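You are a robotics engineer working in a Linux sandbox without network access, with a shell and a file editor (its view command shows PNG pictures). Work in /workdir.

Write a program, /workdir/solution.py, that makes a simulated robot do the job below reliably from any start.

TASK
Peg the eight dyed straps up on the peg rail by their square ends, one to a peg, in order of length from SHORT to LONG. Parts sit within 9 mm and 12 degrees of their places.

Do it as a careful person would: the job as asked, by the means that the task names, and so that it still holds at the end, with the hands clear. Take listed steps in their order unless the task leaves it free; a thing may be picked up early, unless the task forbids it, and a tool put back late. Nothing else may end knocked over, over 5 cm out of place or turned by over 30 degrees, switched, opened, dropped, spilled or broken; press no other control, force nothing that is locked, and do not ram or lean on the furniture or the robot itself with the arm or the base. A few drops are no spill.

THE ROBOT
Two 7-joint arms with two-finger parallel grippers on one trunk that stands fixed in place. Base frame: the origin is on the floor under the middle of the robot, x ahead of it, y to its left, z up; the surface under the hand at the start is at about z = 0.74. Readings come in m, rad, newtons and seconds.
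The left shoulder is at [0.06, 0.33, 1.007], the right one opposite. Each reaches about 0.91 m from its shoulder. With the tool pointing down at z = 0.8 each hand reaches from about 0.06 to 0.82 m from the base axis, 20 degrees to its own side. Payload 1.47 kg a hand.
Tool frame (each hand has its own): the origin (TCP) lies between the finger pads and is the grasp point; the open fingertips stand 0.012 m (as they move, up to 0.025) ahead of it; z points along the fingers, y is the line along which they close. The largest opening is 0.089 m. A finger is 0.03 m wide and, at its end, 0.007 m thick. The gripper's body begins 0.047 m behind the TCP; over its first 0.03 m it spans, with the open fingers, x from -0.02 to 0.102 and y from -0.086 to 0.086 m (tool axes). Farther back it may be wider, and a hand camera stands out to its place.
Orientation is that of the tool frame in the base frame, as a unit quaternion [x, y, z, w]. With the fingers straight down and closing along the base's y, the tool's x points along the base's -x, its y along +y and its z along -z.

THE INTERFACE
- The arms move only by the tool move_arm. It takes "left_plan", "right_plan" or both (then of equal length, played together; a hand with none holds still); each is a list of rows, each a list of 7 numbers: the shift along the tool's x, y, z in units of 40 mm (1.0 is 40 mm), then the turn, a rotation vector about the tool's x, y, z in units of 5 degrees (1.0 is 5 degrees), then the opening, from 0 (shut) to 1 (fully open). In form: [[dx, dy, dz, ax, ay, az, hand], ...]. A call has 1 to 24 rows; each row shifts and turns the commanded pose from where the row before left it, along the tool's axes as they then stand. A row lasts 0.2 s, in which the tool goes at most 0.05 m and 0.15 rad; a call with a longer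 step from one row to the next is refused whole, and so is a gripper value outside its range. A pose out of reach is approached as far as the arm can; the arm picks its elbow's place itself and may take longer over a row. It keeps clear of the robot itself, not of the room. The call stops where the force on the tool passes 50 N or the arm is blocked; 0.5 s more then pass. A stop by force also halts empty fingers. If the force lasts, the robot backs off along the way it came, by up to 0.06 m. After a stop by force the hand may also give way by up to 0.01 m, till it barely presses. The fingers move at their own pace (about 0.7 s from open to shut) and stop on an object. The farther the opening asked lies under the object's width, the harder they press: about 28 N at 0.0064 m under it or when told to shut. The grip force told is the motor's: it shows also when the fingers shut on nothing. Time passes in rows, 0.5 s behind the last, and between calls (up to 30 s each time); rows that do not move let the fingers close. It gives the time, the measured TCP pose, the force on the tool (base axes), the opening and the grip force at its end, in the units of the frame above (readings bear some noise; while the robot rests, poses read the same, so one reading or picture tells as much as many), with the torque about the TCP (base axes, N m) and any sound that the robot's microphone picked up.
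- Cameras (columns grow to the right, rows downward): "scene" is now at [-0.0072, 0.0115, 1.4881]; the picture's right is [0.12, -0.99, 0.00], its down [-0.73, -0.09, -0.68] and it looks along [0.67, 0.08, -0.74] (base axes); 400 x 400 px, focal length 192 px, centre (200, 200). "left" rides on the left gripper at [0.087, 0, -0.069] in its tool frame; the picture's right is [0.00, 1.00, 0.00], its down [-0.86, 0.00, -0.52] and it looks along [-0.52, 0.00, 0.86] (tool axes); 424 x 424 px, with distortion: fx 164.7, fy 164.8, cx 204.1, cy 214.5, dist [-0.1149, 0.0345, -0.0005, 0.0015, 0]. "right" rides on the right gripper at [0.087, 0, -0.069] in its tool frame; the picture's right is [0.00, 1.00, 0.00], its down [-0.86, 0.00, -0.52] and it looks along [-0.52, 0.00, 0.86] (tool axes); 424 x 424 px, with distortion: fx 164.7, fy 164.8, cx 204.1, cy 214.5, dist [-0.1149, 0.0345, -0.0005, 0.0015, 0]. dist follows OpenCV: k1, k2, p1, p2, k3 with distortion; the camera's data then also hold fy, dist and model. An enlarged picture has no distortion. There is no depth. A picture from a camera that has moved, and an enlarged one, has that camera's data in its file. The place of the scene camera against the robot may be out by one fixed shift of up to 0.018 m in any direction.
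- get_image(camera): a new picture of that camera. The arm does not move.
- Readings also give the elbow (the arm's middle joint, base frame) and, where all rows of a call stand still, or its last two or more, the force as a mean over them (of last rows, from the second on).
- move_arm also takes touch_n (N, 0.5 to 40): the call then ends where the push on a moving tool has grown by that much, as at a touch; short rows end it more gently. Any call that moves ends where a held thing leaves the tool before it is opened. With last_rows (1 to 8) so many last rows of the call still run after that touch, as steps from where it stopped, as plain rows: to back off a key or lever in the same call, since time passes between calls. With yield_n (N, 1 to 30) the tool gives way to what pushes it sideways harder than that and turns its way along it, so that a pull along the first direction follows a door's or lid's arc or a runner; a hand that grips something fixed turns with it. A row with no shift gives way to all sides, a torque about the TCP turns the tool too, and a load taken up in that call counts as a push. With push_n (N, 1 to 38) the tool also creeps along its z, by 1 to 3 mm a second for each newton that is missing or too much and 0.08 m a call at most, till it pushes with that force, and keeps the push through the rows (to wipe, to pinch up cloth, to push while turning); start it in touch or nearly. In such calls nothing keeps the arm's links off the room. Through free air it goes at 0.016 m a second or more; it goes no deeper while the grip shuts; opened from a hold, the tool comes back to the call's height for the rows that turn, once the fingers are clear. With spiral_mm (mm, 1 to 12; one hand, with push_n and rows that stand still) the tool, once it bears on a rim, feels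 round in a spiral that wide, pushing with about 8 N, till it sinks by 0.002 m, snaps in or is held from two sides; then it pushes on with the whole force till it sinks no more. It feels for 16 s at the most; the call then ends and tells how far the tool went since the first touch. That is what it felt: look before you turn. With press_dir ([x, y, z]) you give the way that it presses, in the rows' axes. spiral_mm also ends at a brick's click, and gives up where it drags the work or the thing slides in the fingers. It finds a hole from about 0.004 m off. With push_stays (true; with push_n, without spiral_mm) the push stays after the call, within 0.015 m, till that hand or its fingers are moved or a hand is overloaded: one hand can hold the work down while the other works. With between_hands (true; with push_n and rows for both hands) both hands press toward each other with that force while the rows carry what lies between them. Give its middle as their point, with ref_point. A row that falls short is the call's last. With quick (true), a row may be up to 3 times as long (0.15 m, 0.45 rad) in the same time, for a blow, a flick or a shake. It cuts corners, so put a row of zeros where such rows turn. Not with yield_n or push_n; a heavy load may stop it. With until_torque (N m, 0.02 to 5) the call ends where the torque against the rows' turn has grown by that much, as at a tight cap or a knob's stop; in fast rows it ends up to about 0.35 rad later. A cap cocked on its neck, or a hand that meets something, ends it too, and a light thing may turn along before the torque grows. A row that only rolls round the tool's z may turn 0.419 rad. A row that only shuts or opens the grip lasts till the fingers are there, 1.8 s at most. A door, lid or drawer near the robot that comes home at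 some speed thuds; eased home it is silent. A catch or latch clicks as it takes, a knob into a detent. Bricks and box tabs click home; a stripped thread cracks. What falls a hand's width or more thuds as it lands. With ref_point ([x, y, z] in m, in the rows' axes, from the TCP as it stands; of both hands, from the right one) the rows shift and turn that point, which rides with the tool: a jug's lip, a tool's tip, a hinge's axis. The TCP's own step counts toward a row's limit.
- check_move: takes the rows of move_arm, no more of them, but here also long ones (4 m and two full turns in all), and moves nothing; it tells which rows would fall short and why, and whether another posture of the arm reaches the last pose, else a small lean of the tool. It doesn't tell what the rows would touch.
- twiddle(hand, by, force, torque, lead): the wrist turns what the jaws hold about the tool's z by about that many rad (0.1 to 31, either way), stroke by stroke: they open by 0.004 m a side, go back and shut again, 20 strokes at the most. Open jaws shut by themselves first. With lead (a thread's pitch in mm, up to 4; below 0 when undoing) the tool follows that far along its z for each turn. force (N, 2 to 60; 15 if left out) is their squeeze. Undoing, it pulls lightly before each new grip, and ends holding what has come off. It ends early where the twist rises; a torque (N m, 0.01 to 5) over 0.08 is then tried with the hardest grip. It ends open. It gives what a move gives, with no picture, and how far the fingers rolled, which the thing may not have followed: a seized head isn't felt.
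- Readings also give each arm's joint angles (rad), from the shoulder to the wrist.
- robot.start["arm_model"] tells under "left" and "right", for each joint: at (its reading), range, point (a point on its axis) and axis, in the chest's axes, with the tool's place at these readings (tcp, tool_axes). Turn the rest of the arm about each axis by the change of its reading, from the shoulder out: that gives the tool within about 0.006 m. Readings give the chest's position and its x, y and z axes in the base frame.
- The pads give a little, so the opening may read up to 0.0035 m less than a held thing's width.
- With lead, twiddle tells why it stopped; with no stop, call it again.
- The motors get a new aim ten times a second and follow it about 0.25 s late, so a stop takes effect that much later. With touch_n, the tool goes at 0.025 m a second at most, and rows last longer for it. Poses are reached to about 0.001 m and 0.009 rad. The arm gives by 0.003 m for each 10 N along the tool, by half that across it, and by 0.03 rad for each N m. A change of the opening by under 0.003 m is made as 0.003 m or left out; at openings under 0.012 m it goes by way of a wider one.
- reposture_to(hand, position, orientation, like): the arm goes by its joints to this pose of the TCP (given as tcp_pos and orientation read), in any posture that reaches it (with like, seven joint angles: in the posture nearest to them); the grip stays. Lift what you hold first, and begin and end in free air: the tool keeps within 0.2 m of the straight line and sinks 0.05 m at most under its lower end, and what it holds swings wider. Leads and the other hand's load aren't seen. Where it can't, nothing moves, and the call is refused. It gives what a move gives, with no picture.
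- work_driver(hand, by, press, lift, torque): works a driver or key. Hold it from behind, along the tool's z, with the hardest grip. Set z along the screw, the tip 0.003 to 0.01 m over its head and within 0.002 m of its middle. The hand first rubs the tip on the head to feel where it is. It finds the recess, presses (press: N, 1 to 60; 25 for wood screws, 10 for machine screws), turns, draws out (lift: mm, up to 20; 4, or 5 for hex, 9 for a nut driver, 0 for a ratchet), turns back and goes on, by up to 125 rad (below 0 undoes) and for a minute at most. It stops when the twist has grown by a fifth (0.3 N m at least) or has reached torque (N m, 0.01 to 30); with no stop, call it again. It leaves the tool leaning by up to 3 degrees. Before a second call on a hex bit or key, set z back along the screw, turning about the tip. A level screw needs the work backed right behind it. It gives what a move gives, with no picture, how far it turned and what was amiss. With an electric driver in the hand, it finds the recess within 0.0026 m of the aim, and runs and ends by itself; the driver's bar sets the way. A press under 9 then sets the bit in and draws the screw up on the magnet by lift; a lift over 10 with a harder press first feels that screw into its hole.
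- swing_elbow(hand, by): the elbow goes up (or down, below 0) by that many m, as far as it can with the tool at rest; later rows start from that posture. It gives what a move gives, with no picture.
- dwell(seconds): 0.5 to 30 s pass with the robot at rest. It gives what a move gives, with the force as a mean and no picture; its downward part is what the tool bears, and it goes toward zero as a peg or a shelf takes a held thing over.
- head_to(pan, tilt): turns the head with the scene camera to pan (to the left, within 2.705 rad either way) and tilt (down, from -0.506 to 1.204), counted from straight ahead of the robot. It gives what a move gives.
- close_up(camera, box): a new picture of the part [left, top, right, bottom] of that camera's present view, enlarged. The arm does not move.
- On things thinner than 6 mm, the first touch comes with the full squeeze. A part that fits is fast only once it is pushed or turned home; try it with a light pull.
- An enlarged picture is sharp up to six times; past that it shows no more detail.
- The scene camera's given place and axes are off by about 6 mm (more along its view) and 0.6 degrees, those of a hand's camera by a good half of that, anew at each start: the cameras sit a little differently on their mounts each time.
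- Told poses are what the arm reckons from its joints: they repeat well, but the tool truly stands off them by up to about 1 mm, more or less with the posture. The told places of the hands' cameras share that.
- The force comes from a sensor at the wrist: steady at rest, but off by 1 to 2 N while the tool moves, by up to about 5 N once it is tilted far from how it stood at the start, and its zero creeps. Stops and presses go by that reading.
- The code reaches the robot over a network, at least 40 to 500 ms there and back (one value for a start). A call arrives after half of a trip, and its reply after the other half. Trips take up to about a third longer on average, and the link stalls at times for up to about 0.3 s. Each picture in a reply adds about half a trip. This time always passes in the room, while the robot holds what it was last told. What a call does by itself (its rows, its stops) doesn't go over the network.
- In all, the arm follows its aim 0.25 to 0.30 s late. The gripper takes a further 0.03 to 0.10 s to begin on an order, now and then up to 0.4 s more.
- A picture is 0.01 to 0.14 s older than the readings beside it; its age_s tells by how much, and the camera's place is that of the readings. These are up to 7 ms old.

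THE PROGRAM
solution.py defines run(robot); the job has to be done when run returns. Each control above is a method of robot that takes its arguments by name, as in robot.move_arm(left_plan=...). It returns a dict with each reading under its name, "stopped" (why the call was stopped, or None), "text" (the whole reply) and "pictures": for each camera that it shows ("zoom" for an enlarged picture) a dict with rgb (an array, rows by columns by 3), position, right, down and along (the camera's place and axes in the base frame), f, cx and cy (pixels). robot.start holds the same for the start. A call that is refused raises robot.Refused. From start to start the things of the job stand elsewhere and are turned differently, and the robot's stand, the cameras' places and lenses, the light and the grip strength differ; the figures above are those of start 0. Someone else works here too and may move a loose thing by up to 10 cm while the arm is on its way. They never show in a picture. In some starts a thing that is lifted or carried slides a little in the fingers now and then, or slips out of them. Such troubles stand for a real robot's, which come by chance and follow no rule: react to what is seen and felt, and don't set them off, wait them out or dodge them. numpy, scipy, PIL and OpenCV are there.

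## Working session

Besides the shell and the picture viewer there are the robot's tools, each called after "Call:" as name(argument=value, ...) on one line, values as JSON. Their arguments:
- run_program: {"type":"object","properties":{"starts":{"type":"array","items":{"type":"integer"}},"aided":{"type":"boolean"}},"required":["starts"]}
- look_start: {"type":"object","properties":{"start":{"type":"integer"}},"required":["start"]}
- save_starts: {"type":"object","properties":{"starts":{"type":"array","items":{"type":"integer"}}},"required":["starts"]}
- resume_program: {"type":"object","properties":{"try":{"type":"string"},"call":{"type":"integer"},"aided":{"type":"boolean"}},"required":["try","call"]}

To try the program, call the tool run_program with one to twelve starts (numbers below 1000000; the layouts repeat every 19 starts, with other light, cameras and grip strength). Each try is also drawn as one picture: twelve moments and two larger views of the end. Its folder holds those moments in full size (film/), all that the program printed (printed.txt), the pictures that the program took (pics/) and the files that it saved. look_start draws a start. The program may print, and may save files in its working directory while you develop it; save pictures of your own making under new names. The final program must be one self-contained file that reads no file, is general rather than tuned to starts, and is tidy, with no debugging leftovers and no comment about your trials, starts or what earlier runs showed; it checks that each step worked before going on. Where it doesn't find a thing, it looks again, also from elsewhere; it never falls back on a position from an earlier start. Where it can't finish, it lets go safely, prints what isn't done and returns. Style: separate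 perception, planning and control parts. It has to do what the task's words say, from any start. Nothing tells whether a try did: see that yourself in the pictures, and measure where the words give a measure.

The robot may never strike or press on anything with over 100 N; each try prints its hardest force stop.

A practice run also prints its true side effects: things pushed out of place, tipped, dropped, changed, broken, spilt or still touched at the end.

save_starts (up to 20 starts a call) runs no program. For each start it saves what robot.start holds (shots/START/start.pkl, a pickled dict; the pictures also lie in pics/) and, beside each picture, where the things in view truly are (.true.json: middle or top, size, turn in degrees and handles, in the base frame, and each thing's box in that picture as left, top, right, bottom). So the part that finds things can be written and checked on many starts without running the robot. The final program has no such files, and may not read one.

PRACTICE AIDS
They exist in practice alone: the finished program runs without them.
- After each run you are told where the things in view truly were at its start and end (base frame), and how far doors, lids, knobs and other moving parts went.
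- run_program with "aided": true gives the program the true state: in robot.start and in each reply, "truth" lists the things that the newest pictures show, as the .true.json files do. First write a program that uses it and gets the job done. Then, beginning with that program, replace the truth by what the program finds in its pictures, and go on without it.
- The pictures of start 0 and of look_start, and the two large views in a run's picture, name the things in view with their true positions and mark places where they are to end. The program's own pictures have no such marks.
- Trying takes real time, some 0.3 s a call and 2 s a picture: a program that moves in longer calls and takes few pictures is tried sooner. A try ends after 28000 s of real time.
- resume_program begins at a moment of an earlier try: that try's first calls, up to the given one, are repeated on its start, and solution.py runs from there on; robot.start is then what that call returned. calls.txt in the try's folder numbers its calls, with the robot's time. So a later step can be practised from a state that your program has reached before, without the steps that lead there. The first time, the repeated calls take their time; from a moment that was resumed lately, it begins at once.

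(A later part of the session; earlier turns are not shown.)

```bash
cd /workdir && sed -n 420,960p solution.py
```

```text
    """The strap that looks the same in this view, but lies level at this height over the table."""
    face = view.pixels(strap.at([0, 1]) + UP * STRAP_THICKNESS / 2)
    return lying_between(*view.on_level(face, TABLE + height + STRAP_THICKNESS))


def find_straps(view, height, spread, least=CLEAR):
    """The straps that lie in a view at about this height, the clearest first."""
    straps, tried = [], []
    for a, b in find_bands(view, height):
        middle = (a + b) / 2
        if (any(strap.covers(np.array([a + middle, b + middle]) / 2) for strap in straps)
                or sum(norm(middle - other) < 0.004 for other in tried) > 1):
            continue
        tried.append(middle)
        fits = [fit_strap(view, lying_between(square, end + tip * unit(end - square)), spread)
                for square, end in ((a, b), (b, a)) for tip in (0, 0.008)]
        strap = max(fits, key=lambda fit: support(view, fit))
        whole = 0.08 < strap.length < 0.27 and view.shows(strap.at([-0.05, 1.05])).all()
        if whole and support(view, strap) > least:
            straps.append(strap)
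    return sorted(straps, key=lambda strap: -support(view, strap))


def find_standing(view, earlier, height):
    """Straps that stand on an edge: slender patches that have turned dark since an earlier view."""
    grid = view.on_level(np.indices(view.rgb.shape[:2]).T, height)
    now, before = (cv2.blur(some.sample(grid).mean(2), (2, 2)) for some in (view, earlier))
    labels, _ = ndimage.label((now < 0.65 * before) & view.shows(grid))
    straps = []
    for label in np.flatnonzero(np.bincount(labels.flat) > 100)[1:]:
        patch = grid[labels == label]
        middle = patch.mean(0)
        axes = np.linalg.svd(patch - middle, full_matrices=False)[2]
        local = (patch - middle) @ axes.T
        ends = middle + np.outer([local[:, 0].min(), local[:, 0].max()], axes[0])
        if np.ptp(local[:, 1]) < 2 * STRAP_WIDTH < np.ptp(local[:, 0]) / 2:
            straps.append(replace(lying_between(*ends), on_edge=True))
    return straps


def find_lying(view, expected):
    """How a strap lies, seen from close by: level on its rest or the table, or else aslant.
    Its known length helps to place a level one's square end, and tells an aslant one's distance."""
    def is_it(strap, slack=1.5):
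        return (support(view, strap) > FAINT and view.shows(strap.at([-0.02, 1.02])).all()
                and abs(strap.length - expected.length) < slack * SAME_LENGTH)

    strap = fit_strap(view, fit_strap(view, expected, LEVEL, 0.01), LOOSE, 0.004)
    if not is_it(strap):
        strap = next(filter(is_it, find_straps(view, TABLE + REST_HEIGHT / 2, LOOSE, FAINT)), None)
    if strap is None:
        return None
    ends = np.maximum(strap.at([0, 1])[:, 2] - STRAP_THICKNESS / 2 - TABLE, 0)
    for height in (REST_HEIGHT, 0):
        if abs(ends - height).max() < 0.005:
            strap = fit_strap(view, levelled(view, strap, height), LEVEL, 0.004)
            excess = (strap.length - expected.length) / 2
            evened = replace(strap.slid(excess), length=strap.length - excess)
            return evened if is_it(strap, 1) else None
    farther = (strap.pose.p - view.pose.p) * (expected.length / strap.length - 1)
    return replace(expected, pose=strap.pose.moved(farther))


def find_slide(view, strap, station):
    """How far a strap that is held at this station has slid toward its point, going by its row of
    holes or else by its square end: the first sharp edge across it from the fingers on."""
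    def colours(stations, lanes):
        return view.colours(strap.pose @ [[(x, y, -STRAP_THICKNESS / 2) for x in stations]
                                          for y in lanes])

    slides = np.arange(-0.03, 0.05, 0.0005)
    strips = np.array([colours(strap.length - hole + slides, (0, -0.005, 0.005)) for hole in HOLES])
    marks = ndimage.gaussian_filter1d(norm(strips[:, 1:] - strips[:, :1]).min(1), 2).min(0)
    shown = view.shows(strap.at(1 + (slides - HOLES[0]) / strap.length))
    marks = (marks - 2 * np.median(marks)) * shown
    if marks.max() > 6:
        return slides[marks.argmax()]
    slides = np.arange(station + FINGER_WIDTH / 2, -0.005, -0.001)
    face = colours(slides, (-0.005, -0.004, 0.004, 0.005)).mean(0)
    sharp = norm(face[2:] - face[:-2]) > 14 + 0.12 * norm(face[:-2])
    return slides[1:-1][sharp].max(initial=0)


def find_held(view, tool, expected):
    """How a strap sits in the fingers, going by its point if that is in view; None if it is not
    made out. Changes too small to be told are not believed."""
    def hidden(strap):
        return -1, strap.station(tool.p) + 0.6 * FINGER_WIDTH

    def clearness(strap):
        return min(support(view, strap, hidden(strap)), CLEAR)

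    rough = expected.slid(find_slide(view, expected, expected.station(tool.p)))
    fits = [expected.slid(slide) for slide in (0, 0.015, -0.015)] + [rough]
    for _ in range(2):
        fits = [fit_strap(view, fit, GRIPPED, 0.012, hidden(fit)) for fit in fits]
    fits = [fit for fit in fits + [expected] if view.shows(fit.at(0.97)) and clearness(fit) > FAINT]
    strap = max(fits, key=clearness, default=rough)
    if clearness(strap) < FAINT:
        return None
    slide, _, tilt = expected.pose.inverse() @ strap.pose.p
    return strap if abs(tilt) > 0.014 else expected.slid(slide * (abs(slide) > 0.003))


def hangs(view, expected):
    """Whether a view shows this strap hanging in its peg."""
    hidden = (-1, 0.035)
    spread = PEGGED * np.r_[view.shows(expected.at(1.06)), np.ones(6)]
    fits = (fit_strap(view, expected.slid(by), spread, 0.01, hidden) for by in (0, -0.008, 0.008))
    return any(support(view, fit, hidden) > CLEAR and norm(fit.at(0.5) - expected.at(0.5)) < 0.02
               for fit in fits)


# ======================================================================================= planning

PARK = np.array([0.1, -0.8, 0.0, 2.2, 0.0, 1.6, -2.2])
LIMIT_MARGIN = 0.2
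TRANSIT_GAP, WORK_GAP = 0.025, 0.004
FINGER_BALLS = 6
PRESS_GAP, TOUCH_OVERRUN = 0.007, 0.0017      # before a peg's tail, and past it once it is felt
PRESS_STROKE, PRESS_TRAVEL = 0.016, 0.0105    # asked of the arm, and needed at the peg's tail
STRETCHED, MOST_INWARD = 0.5, 0.98            # the elbow's bend, and its swivel

# Leans that take a hand in under the rail, and whether its camera is then on top.
LOW_HOLDS = [(0, False), (0.35, False), (0.6, False), (0.6, True), (0.8, True), (0.95, True),
             (1.05, True)]
LOW_SWINGS = (0, 0.4, -0.4, 0.2, -0.2, 0.8, -0.8, 1.15, -1.15)


def hand_balls(opening):
    """Balls (x, y, z, radius) that cover a hand, in its tool frame; the fingers come first."""
    half = opening / 2
    paired = [(0.011, half + 0.003, 0.020, 0.005), (-0.011, half + 0.003, 0.020, 0.005),
              (0, half + 0.002, -0.002, 0.015), (0, half + 0.015, -0.028, 0.018),
              (0, 0.043 + 0.6 * half, -0.048, 0.015), (0, 0.026, -0.072, 0.032),
              (0, 0.022, -0.10, 0.036), (0, 0.012, -0.135, 0.042), (0, 0.04, -0.17, 0.016),
              (-0.046, 0.015, -0.092, 0.017), (-0.046, 0.015, -0.112, 0.017),
              (0.086, 0.007, -0.078, 0.018)]
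    single = [(0.058, 0, -0.105, 0.016), (0, 0, -0.17, 0.044), (0, 0, -0.21, 0.044),
              (0, 0, -0.255, 0.047)]
    return np.array([(x, y * s, z, r) for x, y, z, r in paired for s in (1, -1)] + single)


class Arm:
    """Kinematics and bulk of one arm. Postures are rows of seven joint angles."""

    def __init__(self, start, hand):
        model = start["arm_model"][hand]
        chest = np.array(start["chest position"])
        self.side = SIDE[hand]
        self.at = np.array(model["at"])
        self.low, self.high = np.array(model["range"]).T
        self.points = np.array(model["point"]) + chest
        self.axes = unit(np.array(model["axis"]))
        self.cross = [np.cross(np.eye(3), axis) for axis in self.axes]
        self.tool = Pose(model["tcp"] + chest,
                         Rotation.from_matrix(np.transpose(model["tool_axes"])).as_matrix())

    def forward(self, q):
        """Tool positions, tool axes, joint points and joint axes of the postures."""
        R, t = np.tile(np.eye(3), (len(q), 1, 1)), np.zeros((len(q), 3))
        points, axes = np.zeros((2, len(q), 7, 3))
        for i, cross in enumerate(self.cross):
            points[:, i], axes[:, i] = R @ self.points[i] + t, R @ self.axes[i]
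            angle = (q[:, i] - self.at[i])[:, None, None]
            R = R @ (np.eye(3) + np.sin(angle) * cross + (1 - np.cos(angle)) * (cross @ cross))
            t = points[:, i] - R @ self.points[i]
        return R @ self.tool.p + t, R @ self.tool.R, points, axes

    def pose(self, posture):
        p, R = self.forward(posture[None])[:2]
        return Pose(p[0], R[0])

    def solve(self, pose, q, rounds):
        """The postures nearest to q that reach the pose, and which of them do."""
        low, high = self.low + LIMIT_MARGIN, self.high - LIMIT_MARGIN
        for _ in range(rounds):
            p, R, points, axes = self.forward(q)
            D = pose.R @ R.transpose(0, 2, 1)
            spin = (D - D.transpose(0, 2, 1))[:, (2, 0, 1), (1, 2, 0)]
            spin = unit(spin) * np.arctan2(norm(spin), np.einsum("nii->n", D) - 1)[:, None]
            error = np.c_[pose.p - p, 0.3 * spin]
            J = np.concatenate([np.cross(axes, p[:, None] - points), 0.3 * axes], 2)
            damping = (1e-6 + 0.02 * norm(error) ** 2)[:, None, None] * np.eye(6)
            step = J @ np.linalg.solve(J.transpose(0, 2, 1) @ J + damping, error[..., None])
            step /= np.maximum(1, 2 * abs(step).max(1, keepdims=True))
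            q = np.clip(q + step[..., 0], low, high)
        return q, norm(error) < 5e-4

    def swivel(self, q):
        """How far the elbow is swung outward from upright, about the line to the wrist."""
        shoulder, elbow, wrist = self.forward(q)[2][:, (1, 3, 4)].transpose(1, 0, 2)
        line = unit(wrist - shoulder)
        up = unit(UP - line * line[:, 2:])
        return self.side * np.arctan2(*((elbow - shoulder) * [np.cross(up, line), up]).sum(2))

    def balls(self, q, carried):
        """Centres and radii of balls over the tool (given in its frame) and then the links."""
        p, R, points, axes = self.forward(q)
        shoulder, upper, elbow, wrist = points[:, 1:5].transpose(1, 0, 2)
        fore = axes[:, 4] * ((elbow - wrist) * axes[:, 4]).sum(1, keepdims=True)
        a, b, c = (axes[:, 1::2] * self.side).transpose(1, 0, 2)
        links = [(wrist + 0.058 * c, 0.048), (wrist - 0.012 * c, 0.05),
                 (wrist + 0.15 * fore + 0.058 * c, 0.048), (wrist + 0.3 * fore + 0.015 * c, 0.052),
                 (wrist + 0.47 * fore, 0.05), (wrist + 0.63 * fore + 0.02 * b, 0.058),
                 ((elbow + wrist) / 2 + 0.35 * fore + 0.06 * b, 0.06), (elbow + 0.065 * b, 0.06),
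                 (elbow, 0.06), (0.2 * shoulder + 0.8 * upper, 0.06),
                 (0.45 * shoulder + 0.55 * upper - 0.03 * a, 0.062),
                 (0.7 * shoulder + 0.3 * upper - 0.07 * a, 0.065), (shoulder - 0.075 * a, 0.07),
                 (shoulder, 0.075), (shoulder - 0.1 * UP, 0.08), (shoulder - 0.2 * UP, 0.08)]
        on_tool = p[:, None] + carried[:, :3] @ R.transpose(0, 2, 1)
        centres = np.concatenate([on_tool, np.stack([centre for centre, _ in links], 1)], 1)
        return centres, np.r_[carried[:, 3], [radius for _, radius in links]]


def furniture(rail, hung, slots, lying):
    """The frame and the boxes (low corner, high corner) in it that the arms keep off."""
    if rail is None:
        return Pose(), np.array([[(0.5, -2, 0), (2, 2, 1.08)], [(-1, 0.62, 0), (2, 2, 2)],
                                 [(-1, -2, 0), (2, -0.62, 2)]])
    end, table = (COUNT - 1) / 2 * PEG_PITCH, TABLE - rail.pose.p[2]
    boxes = [[(0.002, -end - 0.1, -0.022), (0.03, end + 0.1, 0.03)], [(0.16, -2, -1), (2, 2, 1)]]
    for s in (1, -1):
        boxes += [[(-0.002, s * (end + 0.032), -1), (0.04, s * (end + 0.072), 0)],
                  [(-0.24, s * (end + 0.032), -1), (0, s * (end + 0.072), table + 0.015)],
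                  [(-2, s * 0.72, -1), (2, s * 2, 1)]]
    rest = [slot.at(0.5 + np.array([-0.5, 0.5]) * REST_DEPTH / slot.length) for slot in slots]
    for ends in rest + [strap.at([0, 1]) for strap in lying]:
        ends = rail.pose.inverse() @ ends
        boxes.append([ends.min(0) - (0.01, 0.03, 1), ends.max(0) + (0.01, 0.03, 0.001)])
    for index in range(COUNT):
        y = end - index * PEG_PITCH
        boxes.append([(PEG_TAIL[0], y - 0.007, PEG_TIP[1]), (0.012, y + 0.007, PEG_TAIL[1])])
        if index in hung:
            boxes.append([(-0.004, y - 0.012, SEAT[1] - hung[index]), (0.002, y + 0.012, 0)])
    return rail.pose, np.sort(boxes, 1)


class Space:
    """What one arm may do, with what it holds, among the furniture and beside the other arm."""

    def __init__(self, arms, hand, other_posture, obstacles, opening=OPENING, load=None):
        self.arm, (self.frame, self.boxes) = arms[hand], obstacles
        self.random = np.random.default_rng(0)
        self.carried = hand_balls(opening)
        self.working = FINGER_BALLS
        self.loaded = load is not None
        if self.loaded:
            spine = load.at(np.linspace(0.03, 0.97, 8))
            self.carried = np.r_[np.c_[spine, np.full(len(spine), 0.014)], self.carried]
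            self.working += len(spine)
        centres, radii = arms[OTHER[hand]].balls(other_posture[None], hand_balls(OPENING))
        mast = [(-0.04, 0, z) for z in np.arange(0.8, 1.6, 0.1)]
        self.others, self.other_radii = np.r_[centres[0], mast], np.r_[radii, [0.1] * len(mast)]

    def room(self, points):
        """How far points are from the table and the furniture."""
        local, room = self.frame.inverse() @ points, points[..., 2] - TABLE
        for low, high in self.boxes:
            room = np.minimum(room, norm(local - np.clip(local, low, high)))
        return room

    def admits(self, poses):
        """Whether the hand alone, at work, has room in these poses."""
        balls = self.carried[self.working:]
        centres = np.array([pose @ balls[:, :3] for pose in poses])
        return (self.room(centres) - balls[:, 3]).min() > WORK_GAP

    def gap(self, q, at_work=False):
        """The least clearance of each posture. At work, fingers and load may touch things."""
        centres, radii = self.arm.balls(q, self.carried[self.working if at_work else 0:])
        squares = ((centres ** 2).sum(2)[..., None] - 2 * centres @ self.others.T
                   + (self.others ** 2).sum(1))
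        apart = (np.sqrt(abs(squares)) - self.other_radii).min(2)
        gap = np.minimum(self.room(centres), apart - 0.008)
        own = norm(centres[:, :-12, None] - centres[:, None, -7:]) - radii[-7:]
        gap[:, :-12] = np.minimum(gap[:, :-12], own.min(2))
        elbow_room = 0.15 * (self.arm.swivel(q) + MOST_INWARD)
        return np.minimum((gap - radii)[:, :-3].min(1), elbow_room)

    def trace(self, q, poses):
        """Follow straight tool moves from postures q at poses[0]: the last postures and a cost."""
        cost = np.zeros(len(q))
        for start, end in zip(poses[:1] + poses, poses):
            if np.isinf(cost).all():
                break
            steps = int(norm(end.p - start.p) / 0.04 + norm(start.turn_to(end)) / 0.2) + 1
            for share in np.arange(1, steps + 1) / steps:
                before = q
                q, reached = self.arm.solve(start.toward(end, share), q, 5)
                gap = self.gap(q, at_work=True)
                spare = np.minimum(q - self.arm.low, self.arm.high - q)
                strain = (12 * (np.clip(0.6 - spare, 0, 1) ** 2).sum(1) + 2 * norm(q - before)
                          + 3 * np.clip(1 - gap / 0.04, 0, 1) ** 2)
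                cost = np.where(reached & (gap > WORK_GAP), np.maximum(cost, strain), np.inf)
        return q, cost

    def postures(self, poses):
        """All ways to make these straight moves: first postures, last postures and costs."""
        seeds = np.random.default_rng(0).uniform([-0.5, -0.6, -1.8, 0.8, -2.6, -1.2, -2.8],
                                                 [2.2, 1.5, 1.2, 2.6, 2.6, 1.8, 2.8], (80, 7))
        first, reached = self.arm.solve(poses[0], seeds, 30)
        first = first[reached]
        last, cost = self.trace(first, poses)
        good = np.isfinite(cost)
        return first[good], last[good], cost[good]

    def way_out(self, posture):
        """A tool pose close by that has more room, if this posture has hardly any; else None."""
        here, best, most = self.arm.pose(posture), None, self.gap(posture[None])[0]
        ways = [-here.R[:, 2], *product((-1, 0), (-1, 0, 1), (0, 1))] if most < WORK_GAP else []
        for way in ways:
            pose = here.moved(0.02 * unit(np.array(way)))
            q, reached = self.arm.solve(pose, posture[None], 6)
            if reached[0] and self.gap(q)[0] > most + 0.001:
                best, most = pose, self.gap(q)[0]
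        return best

    def path(self, start, goal):
        """Postures from start to goal with free straight joint moves between them, or None."""
        ends = np.array([start, goal])
        margin = min(TRANSIT_GAP, self.gap(ends).min() - 0.002)
        tools = self.arm.forward(ends)[0]
        slack = 0.07 if self.loaded else 0.25

        def reach(a, b):
            """The postures from a toward b that are free, and whether that is all of them."""
            q = np.linspace(a, b, int(abs(b - a).max() / 0.04) + 2)
            p = self.arm.forward(q)[0]
            near = ((p > tools.min(0) - slack) & (p < tools.max(0) + slack)).all(1)
            free = near & (self.gap(q) > margin)
            return (q, True) if free.all() else (q[:max(free.argmin(), 1)], False)

        def shortened(route):
            dense = np.vstack([np.linspace(a, b, 5)[1:] for a, b in zip(route, route[1:])])
            result = [start]
            while len(dense):
                k = next((k for k in range(len(dense) - 1, 0, -1)
                          if reach(result[-1], dense[k])[1]), 0)
                result.append(dense[k])
                dense = dense[k + 1:]
            return result

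        if reach(start, goal)[1]:
            return [start, goal]
        random, first, last = self.random, self.arm.pose(start), self.arm.pose(goal)
        trees = [[[start]], [[goal]]]
        for attempt in range(300):
            share, spread = random.uniform(), min(1.0, 0.15 + attempt / 100)
            aim = first.toward(last, share).moved(random.normal([-0.03, 0, 0.03], 0.1) * spread)
            seed = start + share * (goal - start) + random.normal(0, spread, 7)
            target = self.arm.solve(aim @ turned(*random.normal(0, spread / 2, 3)), seed[None], 6)
            target, routes = target[0][0], [None, None]
            for k in (0, 1) if attempt % 2 else (1, 0):
                route = min(trees[k], key=lambda route: norm(route[-1] - target))
                free, joined = reach(route[-1], target)
                target = free[-1 if joined else 2 * len(free) // 3]
                routes[k] = route + [target]
                trees[k].append(routes[k])
            if joined:
                return shortened(routes[0] + routes[1][-2::-1])
        return None


@dataclass
class Grasp:
    """A hold on a strap's edges, so far from its square end. The tool leans toward the point (or
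    away, if below 0), and has its camera on the point's side unless reversed."""
    station: float
    lean: float
    reverse: bool = False

    def on(self, strap):
        """The tool's pose in the strap's frame, with the fingertips as deep as the table lets."""
        bite = np.clip((strap.pose @ [self.station, 0, 0])[2] - TABLE, 0.0015, 0.011)
        reach = (bite - FINGER_WIDTH / 2 * abs(np.sin(self.lean))) / np.cos(self.lean)
        return (Pose([self.station, 0, 0]) @ turned(y=-self.lean) @ turned(z=np.pi * self.reverse)
                @ Pose([0, 0, reach - FINGER_AHEAD]))


@dataclass
class Carry:
    """A way to move a strap, to its peg or else its slot, and the posture to begin in."""
    cost: float
    hand: str
    grasp: Grasp
    to_peg: bool
    posture: np.ndarray

    def grasps(self, length):
        """Its grasp, then others a little farther along the strap, either way."""
        stations = self.grasp.station + np.array([-0.018, 0.018, -0.036, 0.036])
        least = least_station(length) if self.to_peg else 0.012
        return [self.grasp] + [replace(self.grasp, station=station) for station in stations
                               if least < station < length - 0.04]


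def least_station(length):
    """A hold nearer to the square end leaves the peg no room, or the point out of view."""
    return max(0.04, length - 0.125)


def centred(held):
    """A strap, in the tool's frame, once the closing fingers have set it straight between them."""
    along, across = unit(held.pose.R[:, 0] * (1, 0, 1)), (0, np.sign(held.pose.R[1, 1]), 0)
    axes = np.column_stack([along, across, np.cross(along, across)])
    return replace(held, pose=Pose(held.pose.p * (1, 0, 1), axes))


def facing(tool, mount, strap):
    """The tool's pose once it is turned about its camera so that this faces the strap."""
    camera = tool @ mount
    ray = unit(unit(camera.inverse() @ strap.at([0, 1])).sum(0))
    return camera @ turned(*np.cross((0, 0, 1), ray)) @ mount.inverse()


def fetch_moves(rail, strap, tool):
    """Tool poses: looking at the strap, over it, at it, lifted, drawn out from the rail, clear."""
    at = strap.pose @ tool
    over = at.moved(0.025 * UP)
    hover = at.moved(rail.shift(-np.clip(rail.depth(at.p) + 0.12, 0, 0.2), 0, 0.07))
    under = np.clip(rail.depth(np.r_[strap.at([0, 1]), [at.p + rail.shift(0.06)]]).max() + 0.06,
                    0, None)
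    drawn = over.moved(rail.shift(-under))
    return [hover, over, at, over, drawn, drawn.moved(0.06 * UP)]


def hang_moves(rail, peg, held):
    """Tool poses: before the peg, lowered, under it, in it, upright in it, withdrawn.
    A strap that was taken with a lean goes in aslant, which keeps the wrist off the table."""
    lean = np.arcsin(-held.pose.R[2, 0])
    upright = rail.seat(peg) @ held.pose.inverse()
    aslant = rail.seat(peg) @ turned(y=np.clip(0.6 * lean, 0, 0.2)) @ held.pose.inverse()
    way_in = [(-0.05, 0.01), (-0.035, -0.027), (-0.004, -0.027), (-0.002, 0)]
    return ([aslant.moved(rail.shift(ahead, 0, up)) for ahead, up in way_in]
            + [upright.moved(rail.shift(-0.001)), upright.moved(rail.shift(-0.06, 0, 0.015))])


def press_moves(rail, peg, side, swing, dip):
    """Tool poses of the shut hand, camera uppermost: waiting, near the peg's tail, pressing it."""
    R = (rail.pose @ turned(z=-side * swing) @ turned(y=np.pi / 2 + dip) @ turned(z=np.pi)).R
    edge = [0, -side * (FINGER_THICKNESS - 0.001), FINGER_AHEAD + 0.001]
    touching = Pose(rail.peg(peg, PEG_TAIL) - R @ edge, R)
    return [touching.moved(rail.shift(-0.035, 0, 0.01) - 0.03 * R[:, 2]),
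            touching.moved(rail.shift(-PRESS_GAP)), touching.moved(rail.shift(PRESS_STROKE))]


def plan_carries(spaces, postures, rail, strap, peg, slot):
    """Ways to carry a strap, the best first: to its peg or, for one that lies awkwardly, back to
    its slot on the rest."""
    def carries(grasps, to_peg):
        for hand, grasp in product(HANDS, grasps):
            tool = grasp.on(strap)
            first, last, cost = spaces[hand].postures(fetch_moves(rail, strap, tool))
            if not len(first):
                continue
            stage, _, delivery = spaces[hand].postures(
                hang_moves(rail, peg, replace(strap, pose=tool.inverse())) if to_peg
                else fetch_moves(rail, slot, tool)[::-1])
            if len(stage):
                cost += 0.15 * norm(first - postures[hand]) + 2 * (last[:, 3] < STRETCHED)
                cost += (delivery + 0.5 * norm(last[:, None] - stage)).min(1) + 2 * abs(grasp.lean)
                yield Carry(cost.min(), hand, grasp, to_peg, first[cost.argmin()])

    middle, raised = strap.length / 2 - 0.008, strap.at(0.5)[2] > TABLE + REST_HEIGHT / 2
    ways = [([Grasp(middle, lean) for lean in np.radians([0, 8, 15, 22] if raised else [0])], True)]
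    if not strap.is_near(slot):
        holds = product((middle, strap.length - 0.038, 0.02), (1, -1), LOW_HOLDS)
        ways.append(([Grasp(station, sign * lean, reverse != (sign < 0))
                      for station, sign, (lean, reverse) in holds], False))
    tumbled = abs(strap.pose.R[2, 0]) > 0.05 and not slot.covers(strap.at([0.25, 0.5]))
    for way in reversed(ways) if tumbled else ways:
        yield from sorted(carries(*way), key=lambda carry: carry.cost)


def behind_rest(slot, strap):
    """How far a strap lies behind the rest that has this slot."""
    away = slot.pose.R[:, 0] * np.sign(slot.pose.R[0, 0])
    return ((strap.at([0, 1]) - slot.at(0.5)) @ away).min() - REST_DEPTH / 2


def drag_way(rail, spot, room, others):
    """How to drag a spot of a strap: out from under the rail and away from the stand's feet, but
    within the room behind the rest and short of the other straps."""
    left = (rail.pose.inverse() @ spot)[1]
    from_foot = left - np.sign(left) * SIGN_OFFSET
    aside = 0.035 * np.sign(from_foot) * (abs(from_foot) < 0.07)
    for other in others:
        ahead, beside, _ = ((other.at(np.linspace(0, 1, 9)) - spot) @ rail.pose.R).T
        room = (-ahead - 0.04).min(initial=room, where=(ahead < 0) & (abs(beside - aside) < 0.06))
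    return rail.shift(-max(min(rail.depth(spot) + 0.1, room), 0.01), aside)


def strokes(rail, strap, slot, others):
    """Strokes of the fingertips (start, way, turn): across a strap that stands on an edge, to tip
    it over, or else such as drag it into the open and turn its point to the robot."""
    heading = rail.pose.R.T @ strap.pose.R[:, 0]
    if strap.on_edge:
        across = np.copysign(1, heading[1]) * np.cross(UP, strap.pose.R[:, 0])
        return [(strap.at(share) - 0.03 * side * across, 0.045 * side * across, 0)
                for side, share in product((1, -1), (0.5, 0.2, 0.8))]
    askew, room = np.arctan2(heading[1], -heading[0]), behind_rest(slot, strap) - STRAP_WIDTH / 2
    stations = np.array([strap.length - 0.022, strap.length / 2, 0.015, strap.length - 0.012])
    return [(spot, drag_way(rail, spot, room, others), np.clip(1.4 * askew, -most, most))
            for most, spot in product((1.1, 0.6, 0), strap.at(stations / strap.length))]


def plan_drag(spaces, rail, strap, slot, others):
    """A way to make one of these strokes: the hand, its first posture and its poses, of which the
    third and fourth begin and end the stroke."""
    for (spot, way, turn), swing, (lean, reverse), hand in product(
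            strokes(rail, strap, slot, others), LOW_SWINGS, LOW_HOLDS[1:], HANDS):
        first, last = (Strap(Pose(point, rail.pose.R) @ turned(z=yaw) @ turned(y=np.pi), 0)
                       for point, yaw in ((spot, swing - turn / 2), (spot + way, swing + turn / 2)))
        tool = Grasp(-TIP_CORNER[0] / np.cos(lean), lean, reverse).on(first)
        moves = fetch_moves(rail, first, tool)[:3] + fetch_moves(rail, last, tool)[2::-1]
        if not spaces[hand].admits(moves):
            continue
        postures, _, cost = spaces[hand].postures(moves)
        if len(postures):
            return hand, postures[(cost + 0.3 * norm(postures - PARK)).argmin()], moves
    return None


def plan_press(space, rail, peg):
    """The tool poses that press a peg open and the posture to begin them in, or None."""
    toward = rail.pose.R.T @ (rail.peg(peg) - space.arm.points[0])
    outstretched = np.degrees(np.arctan2(-space.arm.side * toward[1], toward[0])), 14
    best, least = None, np.inf
    for place, (swing, dip) in enumerate([(35, 25), (45, 30), (35, 40), (55, 40), outstretched]):
        poses = press_moves(rail, peg, space.arm.side, *np.radians([swing, dip]))
        first, _, cost = space.postures(poses if dip > 14 else poses[:2])
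        cost += 0.3 * norm(first - PARK) + 0.5 * place
        if len(first) and cost.min() < least:
            best, least = (poses, first[cost.argmin()]), cost.min()
    return best


def distinct(straps, lengths):
    """One sighting of each strap: the first that is of one of these lengths, or else the first."""
    straps = sorted(straps, key=lambda strap: all(abs(strap.length - length) > SAME_LENGTH
```

```bash
cd /workdir && sed -n 960,1260p solution.py
```

```text
    straps = sorted(straps, key=lambda strap: all(abs(strap.length - length) > SAME_LENGTH
                                                  for length in lengths))
    return [strap for k, strap in enumerate(straps)
            if not any(other.covers(strap.at([0.4, 0.6])) for other in straps[:k])]


def rank(straps, pegs):
    """The length that belongs in each peg, unless the straps' order is in doubt."""
    lengths = sorted(strap.length for strap in straps[:COUNT])
    if len(lengths) < COUNT or np.diff(lengths).min() < SAME_LENGTH:
        return {}
    return dict(zip(pegs, lengths))


def assign(straps, lengths, known):
    """For each peg, the strap that seems to be of its length; a fallen one may be foreshortened.
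    In doubt, a strap is taken to lie where it was known to."""
    pegs = list(lengths)
    errors = np.subtract.outer([strap.length for strap in straps], list(lengths.values()))
    errors = np.sqrt(np.minimum(abs(errors) / (5 * SAME_LENGTH), 1))
    stayed = np.reshape([peg in known and known[peg].covers(strap.at([0.1, 0.9]))
                         for strap, peg in product(straps, pegs)], errors.shape)
    return {pegs[j]: replace(straps[i], length=lengths[pegs[j]])
            for i, j in zip(*linear_sum_assignment(errors - 0.3 * stayed)) if errors[i, j] < 1}


# ======================================================================================== control

STRIDES = (0.9, 0.45, 0.2, 0.2)    # of the joints in one step; the shortest is all but straight
HEAD_TILT = 0.85
TEST_PULL = 0.0035
SEAT_TOLERANCE = (0.008, 0.0055, 0.0055)
DRAG_OPENING, DRAG_PRESS = 0.0125, 0.002
TRIES = 16                         # for each strap


class Body:
    """The robot's moves, readings and cameras."""

    def __init__(self, robot):
        self.robot, self.reading = robot, robot.start
        self.arms = {hand: Arm(robot.start, hand) for hand in HANDS}
        self.aim = {hand: self.pose(hand) for hand in HANDS}
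        self.opening = {hand: min(self.width(hand), FULL_OPENING) for hand in HANDS}
        self.cameras = {name: View(picture) for name, picture in robot.start["pictures"].items()}
        self.mount = {hand: self.pose(hand).inverse() @ self.cameras[hand].pose for hand in HANDS}
        self.correction = {name: Pose() for name in self.cameras}

    def pose(self, hand):
        return Pose(self.reading[hand + "_tcp_pos"],
                    Rotation.from_quat(self.reading[hand + "_orientation"]).as_matrix())

    def posture(self, hand):
        return np.array(self.reading[hand + "_joint angles"])

    def force(self, hand):
        return np.array(self.reading[hand + "_contact_force"])

    def width(self, hand):
        return self.reading[hand + "_grip_width"]

    def is_laden(self, hand):
        return self.opening[hand] == 0 and self.width(hand) > STRAP_THICKNESS / 2

    def holds_edges(self, hand):
        return self.is_laden(hand) and abs(self.width(hand) - STRAP_WIDTH) < 0.004

    def call(self, control, **arguments):
        try:
            return getattr(self.robot, control)(**arguments)
        except self.robot.Refused as refusal:
            raise Setback(f"{control} was refused: {refusal}") from None

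    def rest(self):
        self.reading = self.call("dwell", seconds=0.5)

    def grip(self, hand, opening):
        self.opening[hand] = opening
        row = [0.0] * 6 + [opening / FULL_OPENING]
        self.reading = self.call("move_arm", **{hand + "_plan": [row]})

    def move(self, hand, goal, pace=0.015, touch=None):
        """Move the tool straight, by pace in a row. Tells whether it went all the way."""
        start = self.aim[hand]
        way, turn = goal.p - start.p, start.turn_to(goal)
        count = min(24, int(max(norm(way) / pace, norm(turn) / (4 * pace))) + 1)
        rows = [[*(way @ start.toward(goal, k / count).R / count / 0.04).tolist(),
                 *(np.degrees(turn) / count / 5).tolist(), self.opening[hand] / FULL_OPENING]
                for k in range(count)]
        guard = {"touch_n": touch} if touch else {}
        laden = self.is_laden(hand)
        self.reading = self.call("move_arm", **{hand + "_plan": rows}, **guard)
        if laden and not self.is_laden(hand):
            self.aim[hand] = self.pose(hand)
            raise Setback("the strap slipped from the fingers")
        if not self.reading["stopped"]:
            self.aim[hand] = goal
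            return True
        share = (self.pose(hand).p - start.p) @ way / max(way @ way, 1e-9)
        on_line = touch and norm(way) > 0.005
        self.aim[hand] = start.toward(goal, share) if on_line else self.pose(hand)
        return False

    def shift(self, hand, by, **how):
        return self.move(hand, self.aim[hand].moved(by), **how)

    def glide(self, hand, poses, **how):
        for pose in poses:
            if not self.move(hand, pose, **how):
                raise Setback(f"the {hand} hand was stopped: {self.reading['stopped']}")

    def is_in(self, hand, posture):
        postures = np.array([self.posture(hand), posture])
        now, wanted = self.arms[hand].balls(postures, hand_balls(OPENING))[0]
        return norm(now - wanted).max() < 0.04

    def follow(self, hand, path, stride):
        """Go by the joints through these postures. Tells whether the arm kept to them."""
        for start, end in zip(path, path[1:]):
            for posture in np.linspace(start, end, int(abs(end - start).max() / stride) + 2)[1:]:
                goal = self.arms[hand].pose(posture)
                try:
                    self.reading = self.call(
                        "reposture_to", hand=hand, position=goal.p.tolist(), like=posture.tolist(),
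                        orientation=Rotation.from_matrix(goal.R).as_quat().tolist())
                except Setback:
                    if stride > min(STRIDES):
                        return False
                    self.move(hand, goal)
                self.aim[hand] = self.pose(hand) if self.reading["stopped"] else goal
                if self.reading["stopped"]:
                    raise Setback(f"the {hand} arm was stopped: {self.reading['stopped']}")
                if not self.is_in(hand, posture):
                    return False
        return True

    def turn_head(self, pan, tilt):
        self.reading = self.call("head_to", pan=pan, tilt=tilt)
        self.cameras["scene"] = View(self.call("get_image", camera="scene")["pictures"]["scene"])

    def look(self, name, points, margin=8):
        """An enlarged view that takes in these points, with a margin in pixels."""
        camera = self.cameras[name]
        if name in HANDS:
            camera.pose = self.pose(name) @ self.mount[name]
        told = camera.pose @ self.correction[name].inverse() @ camera.pose.inverse() @ points
        pixels, size = camera.pixels(told).reshape(-1, 2), len(camera.rgb)
        low, high = np.clip([pixels.min(0) - margin, pixels.max(0) + margin], 0, size)
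        side = int(max((high - low).max(), size / 6))
        left, top = np.clip((low + high - side) / 2, 0, size - side).astype(int).tolist()
        reply = self.call("close_up", camera=name, box=[left, top, left + side, top + side])
        return View(reply["pictures"]["zoom"], self.correction[name])


class Job:
    """The steps of the job; each checks its outcome and raises Setback where that is amiss."""

    def __init__(self, robot):
        self.body = Body(robot)
        self.rail = None
        self.pegs = range(COUNT)    # from SHORT to LONG
        self.lengths = {}           # by peg: the length of the strap that belongs in it
        self.lying = {}             # by peg: where that strap was last seen lying
        self.hung = {}              # by peg: the length of the strap in it
        self.slots = {}             # by peg: where its strap lay at first
        self.first_view = None      # of the table
        self.held = None            # the strap last taken, in the tool's frame
        self.attempts = [0] * COUNT
        self.setbacks = [0] * COUNT  # in a row

    # ---------------------------------------------------------------------------- getting about

    def space(self, hand, other_posture=None, opening=OPENING, load=None):
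        if other_posture is None:
            other_posture = self.body.posture(OTHER[hand])
        obstacles = furniture(self.rail, self.hung, self.slots.values(), self.lying.values())
        return Space(self.body.arms, hand, other_posture, obstacles, opening, load)

    def travel(self, hand, posture):
        """Go to a posture by a free way; where the arm strays, plan anew with shorter steps."""
        body = self.body
        space = self.space(hand, None, body.width(hand), self.held if body.is_laden(hand) else None)
        for _ in range(8):
            if pose := space.way_out(body.posture(hand)):
                body.shift(hand, pose.p - space.arm.pose(body.posture(hand)).p, touch=8)
        for stride in STRIDES:
            path = space.path(body.posture(hand), posture)
            if path and body.follow(hand, path, stride):
                return
        raise Setback(f"no free way for the {hand} arm")

    def reach(self, hand, poses):
        """Go to the first of these poses in the easiest posture to go on through the others.
        Tells whether there is one."""
        postures, _, cost = self.space(hand).postures(poses)
        if len(postures):
            cost += 0.5 * norm(postures - self.body.posture(hand))
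            self.travel(hand, postures[cost.argmin()])
        return len(postures) > 0

    def park(self, *hands):
        for hand in hands:
            if not self.body.is_in(hand, PARK):
                self.travel(hand, PARK)

    def rehearse(self, hand, poses):
        """The posture that these straight moves would end in, or None if they are not free."""
        posture = self.body.posture(hand)
        last, cost = self.space(hand).trace(posture[None], [self.body.pose(hand)] + poses)
        return last[0] if np.isfinite(cost[0]) else None

    # ---------------------------------------------------------------------------------- looking

    def sight_rail(self):
        """Find the rail with the head's camera."""
        body = self.body
        for pan, nod in product((0, 0.35, -0.35), (0, -0.25)):
            body.turn_head(pan, HEAD_TILT + nod)
            ahead = turned(z=pan) @ [(0.55 - nod, y, 1.03) for y in (0.42, -0.42)]
            rail = find_rail(body.look("scene", ahead))
            if rail:
                ends = [rail.peg(-1.8), rail.peg(COUNT + 0.8)]
                self.rail = fit_rail([body.look("scene", ends, 3)], rail)
            if self.rail:
                return
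        raise Setback("the peg rail was not found")

    def measure_rail(self):
        """Look at the rail from close by with each hand: this places it, sets the cameras right
        and shows which end is SHORT."""
        body, rough = self.body, self.rail
        for ahead, above, inset in ((-0.1, 0.055, 0), (-0.12, 0.08, 0.5), (-0.09, 0.04, -0.5)):
            views = {}
            for hand in HANDS:
                peg = (COUNT - 1) / 2 - SIDE[hand] * (2 - inset)
                pose = Pose(rough.peg(peg, (ahead, above)), (rough.pose @ turned(y=2.1)).R)
                if not self.reach(hand, [pose]):
                    continue
                tool, body.correction[hand] = body.pose(hand), Pose()
                fingers = tool @ [(0.015, 0.035, 0.025), (0.015, -0.035, 0.025), (-0.015, 0, -0.02)]
                correction = mount_correction(body.look(hand, fingers, 5), tool, body.width(hand))
                if correction:
                    body.correction[hand] = correction
                    views[hand] = body.look(hand, [rough.peg(peg + SIDE[hand] * inward)
                                                   for inward in (-3.1 - inset, 1.3)])
                self.park(hand)
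            rail = fit_rail(views.values(), rough) if len(views) == len(HANDS) else None
            short = rail and sum(SIDE[hand] * read_sign(views[hand], rail, SIDE[hand])
                                 for hand in HANDS)
            if rail and abs(short) > 0.2:
                self.rail, self.pegs = rail, range(COUNT)[::1 if short > 0 else -1]
                error = (rail.pose.p - rough.pose.p) @ body.cameras["scene"].pose.R
                body.correction["scene"] = Pose(error)
                return
        raise Setback("the pegs and their signs were not made out")

    def overlook(self, camera, aheads, lefts):
        """A camera's view of the table, in tiles between these lines."""
        under_rail = np.r_[self.rail.pose.p[:2], STRAP_LEVEL]
        tiles = [[under_rail + self.rail.shift(x, y) for x, y in product(xs, ys)]
                 for xs, ys in product(zip(aheads, aheads[1:]), zip(lefts, lefts[1:]))]
        views = [self.body.look(camera, tile, 2) for tile in tiles]
        return Overhead(views, np.mean(tiles, (0, 1)), max(np.ptp(aheads), np.ptp(lefts)) + 0.2)

    def on_table(self, view, straps, farthest):
        """Those of the straps in a view that are not too far behind the rail and do not hang."""
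        hung = [view.pixels(Strap(self.rail.seat(peg), length).at([0.85]))
                for peg, length in self.hung.items()]
        return [strap for strap in straps if self.rail.depth(strap.at(0.5)) < farthest
                and not any(strap.covers(view.on_level(spot, STRAP_LEVEL)) for spot in hung)]

    def scan_table(self, view, farthest):
        """The straps that a view shows lying on the rest or the table."""
        straps = self.on_table(view, find_straps(view, STRAP_LEVEL, LEVEL), farthest)
        lowered = [levelled(view, strap, 0) for strap in straps]
        return [low if self.has_fallen(low) else strap for strap, low in zip(straps, lowered)]

    def has_fallen(self, strap):
        """Whether a strap lies on the table behind the rest."""
        return any(behind_rest(slot, strap) > -0.01 for slot in self.slots.values())

    def scans(self):
        """The straps seen on the table, from one viewpoint after another; last, those on edge."""
        near = self.overlook("scene", (-0.34, 0.12), (-0.3, 0, 0.3))
        self.first_view = self.first_view or near
        yield self.scan_table(near, 0.12)
        wide = self.overlook("scene", (0.2, -0.1, -0.4), (-0.55, -0.18, 0.18, 0.55))
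        yield self.scan_table(wide, 0.2)
        for hand in HANDS:
            over = self.rail.pose @ turned(y=2.75).moved([-0.16, 0.1 * SIDE[hand], 0.03])
            if self.reach(hand, [over]):
                close = self.overlook(hand, (0.15, -0.1, -0.33), (-0.33, 0, 0.33))
                self.park(hand)
                yield self.scan_table(close, 0.15)
        standing = filter(self.has_fallen, find_standing(near, self.first_view, STRAP_LEVEL))
        yield self.on_table(near, standing, 0.12)

    def wanted(self):
        """By peg: the lengths of the straps that do not hang yet."""
        return {peg: length for peg, length in self.lengths.items() if peg not in self.hung}
```

```bash
cd /workdir && sed -n 1260,1560p solution.py
```

```text
    def survey(self):
        """With the arms out of the way, see which straps hang and where the others lie."""
        rail = self.rail
        self.park(*HANDS)
        if any(self.attempts):
            view = self.body.look("scene", [rail.peg(-1), rail.peg(COUNT, (0, 0.03)),
                                            rail.peg(COUNT / 2, (0, -0.25))], 3)
            self.hung = {peg: length for peg, length in self.lengths.items()
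                         if self.attempts[peg] and hangs(view, Strap(rail.seat(peg), length))}
        known, self.lying, straps = self.lying, {}, []
        for seen in self.scans() if len(self.hung) < COUNT else ():
            straps = distinct(straps + seen, self.wanted().values())
            self.lengths = self.lengths or rank(straps, self.pegs)
            self.lying = assign(straps, self.wanted(), known)
            if len(self.lying) + len(self.hung) == COUNT:
                break
        self.slots = self.lying | self.slots

    def see_lying(self, hand, expected):
        """How a strap lies, from close by; if need be, from higher up with the fingers wide."""
        body, hover = self.body, self.body.aim[hand]
        strap = find_lying(body.look(hand, expected.at([-0.2, 1.2]), 20), expected)
        if strap is None:
            higher = hover.moved(0.05 * UP)
            free = [pose for pose in (facing(higher, body.mount[hand], expected), higher)
                    if self.rehearse(hand, [pose]) is not None]
            body.glide(hand, free[:1])
            body.grip(hand, FULL_OPENING)
            strap = find_lying(body.look(hand, expected.at([-0.4, 1.4]), 40), expected)
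            body.grip(hand, OPENING)
            body.glide(hand, [hover])
        if strap is None:
            raise Setback("the strap no longer lies where it was seen")
        return strap

    def see_held(self, hand):
        """See how the strap sits in the hand now. Tells whether it was made out."""
        tool = self.body.pose(hand)
        expected = replace(self.held, pose=tool @ self.held.pose)
        view = self.body.look(hand, expected.at([-0.15, 1.5]), 15)
        seen = find_held(view, tool, expected) if self.body.holds_edges(hand) else None
        if seen:
            self.held = replace(seen, pose=tool.inverse() @ seen.pose)
        return seen is not None

    def take_aim(self, hand, peg):
        """The moves that hang the strap up, by how it sits in the hand now."""
        if not self.see_held(hand):
            raise Setback("the strap is not seen in the hand")
        if self.held.station(np.zeros(3)) < least_station(self.held.length):
            raise Setback("the strap slid too far in the fingers")
        return hang_moves(self.rail, peg, self.held)

    # --------------------------------------------------------------------------------- handling

    def straddle(self, hand, strap, grasps):
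        """Lower the open fingers on either side of the strap. Where they land on something, try
        farther along it, and at last make do with their tips. Gives the moves that fetch it."""
        body = self.body
        for short, grasp in product((0.006, 0.013), grasps):
            moves = fetch_moves(self.rail, strap, grasp.on(strap))
            if self.rehearse(hand, moves[1:]) is None:
                continue
            body.glide(hand, moves[1:2])
            if not body.move(hand, moves[2], touch=4):
                body.shift(hand, 0.0005 * UP)
            if norm(body.pose(hand).p - moves[2].p) < short:
                return moves
            body.glide(hand, moves[1:2])
        raise Setback("no room for the hand at the strap")

    def pick(self, hand, strap, moves):
        """Take the strap by its edges and lift it clear."""
        body = self.body
        try:
            body.grip(hand, 0)
            if not body.holds_edges(hand):
                raise Setback("the fingers missed the strap's edges")
            self.held = centred(replace(strap, pose=body.pose(hand).inverse() @ strap.pose))
            body.glide(hand, moves[3:])
        except Setback:
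            self.let_go()
            body.grip(hand, OPENING)
            body.glide(hand, moves[1::-1], touch=8)
            raise

    def put_down(self, hand, way):
        """Release the strap at the last of these poses, or where it touches, and go back."""
        body, passed = self.body, []
        for pose in way:
            passed.append(body.aim[hand])
            if not body.move(hand, pose, touch=4):
                break
        body.grip(hand, OPENING)
        body.glide(hand, passed[::-1])

    def lay(self, hand, peg, place, headroom=0.0):
        """Lay the held strap in a place, or nearly so. Tells whether the arm has room for that."""
        for rise, along in product(sorted({headroom, 0}, reverse=True), (0, 0.025, 0.05)):
            *way, clear = fetch_moves(self.rail, place.slid(along), self.held.pose.inverse())[2:]
            if self.reach(hand, [clear.moved(rise * UP)] + way[::-1]):
                self.put_down(hand, way[::-1])
                self.lying[peg] = place.slid(along)
                return True
        return False

    def let_go(self):
        """As a last resort, put what a hand still holds straight down."""
        for hand in filter(self.body.is_laden, HANDS):
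            here = self.body.aim[hand]
            self.put_down(hand, [here.moved((TABLE - here.p[2]) * UP)])

    def open_peg(self, hand, near):
        """Feel for the peg's tail and press it in; a stretched arm presses on by swinging.
        Gives how much farther off than expected the peg was felt."""
        body, rail = self.body, self.rail
        body.glide(hand, [near])
        if body.shift(hand, rail.shift(PRESS_GAP + 0.012), touch=3, pace=0.002):
            raise Setback("the peg's tail was not felt")
        touched = rail.depth(body.pose(hand).p)
        step = rail.shift(PRESS_STROKE)
        for _ in range(5):
            body.shift(hand, step, touch=22)
            missing = PRESS_TRAVEL - (rail.depth(body.pose(hand).p) - touched)
            if missing < 0.001 or norm(body.force(hand)) > 25:
                break
            step = rail.shift(min(missing + 0.001, 0.004))
            if body.posture(hand)[3] < STRETCHED:
                reach = body.pose(hand).p - body.arms[hand].points[0]
                step[1] = -step[0] * reach[0] / reach[1]
        if missing > 0.003:
            raise Setback("the peg did not open")
        return touched - rail.depth(near.p) - PRESS_GAP - TOUCH_OVERRUN

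    def insert(self, hand, moves, presses):
        """Raise the strap into the peg while the other hand holds that open, and let it shut.
        Where the strap's end meets a jaw, it is tried a little nearer and a little farther."""
        body, rail, helper = self.body, self.rail, OTHER[hand]
        try:
            felt = np.clip(self.open_peg(helper, presses[1]), -0.004, 0.006)
            self.rail = Rail(rail.pose.moved(rail.shift(felt)))
            for offset in (0, -0.004, 0.004, -0.008, 0.008):
                under, inside, upright = (pose.moved(rail.shift(felt + offset))
                                          for pose in moves[2:5])
                body.glide(hand, [under])
                free = body.force(hand)[2]
                if (body.move(hand, inside, touch=6) and body.force(hand)[2] > free - 2.5
                        and any(body.move(hand, upright, touch=6) for _ in range(2))):
                    return
                body.glide(hand, [under])
            raise Setback("the strap did not go into the peg")
        finally:
            body.glide(helper, presses[1::-1], pace=0.008)

    def try_hold(self, hand, peg):
        """Make sure that the peg resists a light pull and that the strap sits well in it."""
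        body = self.body
        body.rest()
        slack = body.force(hand)
        body.shift(hand, -TEST_PULL * UP)
        resistance = (body.force(hand) - slack)[2]
        body.shift(hand, TEST_PULL * UP)
        if resistance < 1:
            raise Setback("the peg does not hold the strap")
        wanted = replace(self.held, pose=self.rail.seat(peg)).at(0.5)
        if (not self.see_held(hand)
                or (abs(body.pose(hand) @ self.held.at(0.5) - wanted) > SEAT_TOLERANCE).any()):
            raise Setback("the strap does not sit well in the peg")

    def hang(self, hand, peg):
        """From before the peg: get the strap pegged up, let it go and withdraw."""
        body, helper = self.body, OTHER[hand]
        moves = self.take_aim(hand, peg)
        seated = self.rehearse(hand, moves[:5])
        press = seated is not None and plan_press(self.space(helper, seated, 0), self.rail, peg)
        if not press:
            raise Setback("no room for both hands at the peg")
        presses, posture = press
        body.grip(helper, 0)
        self.travel(helper, posture)
        body.glide(hand, moves[1:2])
        moves = self.take_aim(hand, peg)
        body.glide(hand, moves[2:3])
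        try:
            self.insert(hand, moves, presses)
            self.try_hold(hand, peg)
        except Setback:
            body.move(hand, moves[2], touch=20)
            body.glide(hand, moves[:1], pace=0.008)
            raise
        body.grip(hand, OPENING)
        body.glide(hand, moves[5:])
        self.hung[peg] = self.held.length
        del self.lying[peg]
        pegged = replace(self.held, pose=self.rail.seat(peg))
        if not hangs(body.look(hand, pegged.at([-0.3, 1.15]), 15), pegged):
            raise Setback("the strap is not seen in its peg")

    def spaces(self, opening=OPENING):
        return {hand: self.space(hand, PARK, opening) for hand in HANDS}

    def begin(self, hand, posture, opening):
        self.park(OTHER[hand])
        self.body.grip(hand, opening)
        self.travel(hand, posture)

    def drag(self, peg):
        """Tip a fallen strap over, or draw it over the table to where it is easier to take."""
        body, strap = self.body, self.lying[peg]
        others = [other for other in self.lying.values() if other is not strap]
        plan = plan_drag(self.spaces(DRAG_OPENING), self.rail, strap, self.slots[peg], others)
        if plan is None:
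            raise Setback("the strap lies out of reach")
        hand, posture, (_, over, down, dragged, *away) = plan
        self.begin(hand, posture, DRAG_OPENING)
        body.glide(hand, [over])
        if body.move(hand, down.moved(-0.003 * UP), touch=3, pace=0.003) and not strap.on_edge:
            raise Setback("the strap was not felt")
        height = body.aim[hand].p[2] - down.p[2] - DRAG_PRESS
        for pose in (down, dragged):
            body.move(hand, pose.moved(height * UP), touch=12)
        body.glide(hand, away)

    def approach(self, peg):
        """Bring a hand to a peg's strap, planning anew if that turns out to lie otherwise; after
        setbacks, by later plans. Gives the plan, or None if the strap cannot be taken there."""
        body, strap = self.body, self.lying[peg]
        if strap.on_edge or self.setbacks[peg] % 3 == 2 and self.has_fallen(strap):
            return None
        for _ in range(3):
            expected = self.lying[peg]
            carries = plan_carries(self.spaces(), {hand: body.posture(hand) for hand in HANDS},
                                   self.rail, expected, peg, self.slots[peg])
            *_, carry = None, *islice(carries, self.setbacks[peg] // 2 + 1)
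            if carry is None:
                break
            self.begin(carry.hand, carry.posture, OPENING)
            self.lying[peg] = self.see_lying(carry.hand, expected)
            if self.lying[peg].is_near(expected):
                break
        return carry

    def bring(self, peg, carry):
        """Fetch a peg's strap, and hang it up or lay it ready for that. If that goes wrong, the
        strap is laid back; one that is not made out is given room to have slid or swung."""
        body, hand, strap, slot = self.body, carry.hand, self.lying[peg], self.slots[peg]
        moves = self.straddle(hand, strap, carry.grasps(strap.length))
        self.pick(hand, strap, moves)
        lifted = body.posture(hand)
        try:
            if carry.to_peg and self.reach(hand, hang_moves(self.rail, peg, self.held)):
                self.hang(hand, peg)
            elif strap.is_near(slot) or not self.lay(hand, peg, slot):
                raise Setback("no room to carry the strap")
        except Setback:
            self.park(OTHER[hand])
            body.rest()
            if body.is_laden(hand):
                room = 0 if self.see_held(hand) else self.held.length / 2
                self.held = replace(self.held, length=self.held.length + room)
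                if not any(self.lay(hand, peg, place, room) for place in (slot, strap)):
                    self.travel(hand, lifted)
                    self.put_down(hand, moves[4:1:-1])
            raise

    def work(self):
        """The whole job. A strap that keeps giving trouble is left until the others hang."""
        for hand in HANDS:
            self.body.grip(hand, OPENING)
        self.park(*HANDS)
        self.sight_rail()
        self.measure_rail()
        self.survey()
        while waiting := [peg for peg in self.pegs
                          if peg in self.lying and self.attempts[peg] < TRIES]:
            peg = min(waiting, key=lambda peg: self.setbacks[peg] // 4 + self.attempts[peg] // 8)
            self.attempts[peg] += 1
            try:
                if carry := self.approach(peg):
                    self.bring(peg, carry)
                else:
                    self.drag(peg)
                self.setbacks[peg] = 0
            except Setback as setback:
                print(f"Peg {peg + 1}: {setback}; looking again.")
                self.setbacks[peg] += 1
                self.let_go()
            if self.setbacks[peg] or carry is None or len(waiting) == 1:
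                self.survey()


def run(robot):
    job = Job(robot)
    try:
        job.work()
    except Setback as setback:
        print(f"Cannot go on: {setback}.")
    empty = [peg + 1 for peg in range(COUNT) if peg not in job.hung]
    print(f"Not done: no strap hangs in pegs {empty}, counted from the left." if empty
          else "All straps hang in their pegs, from SHORT to LONG.")
```

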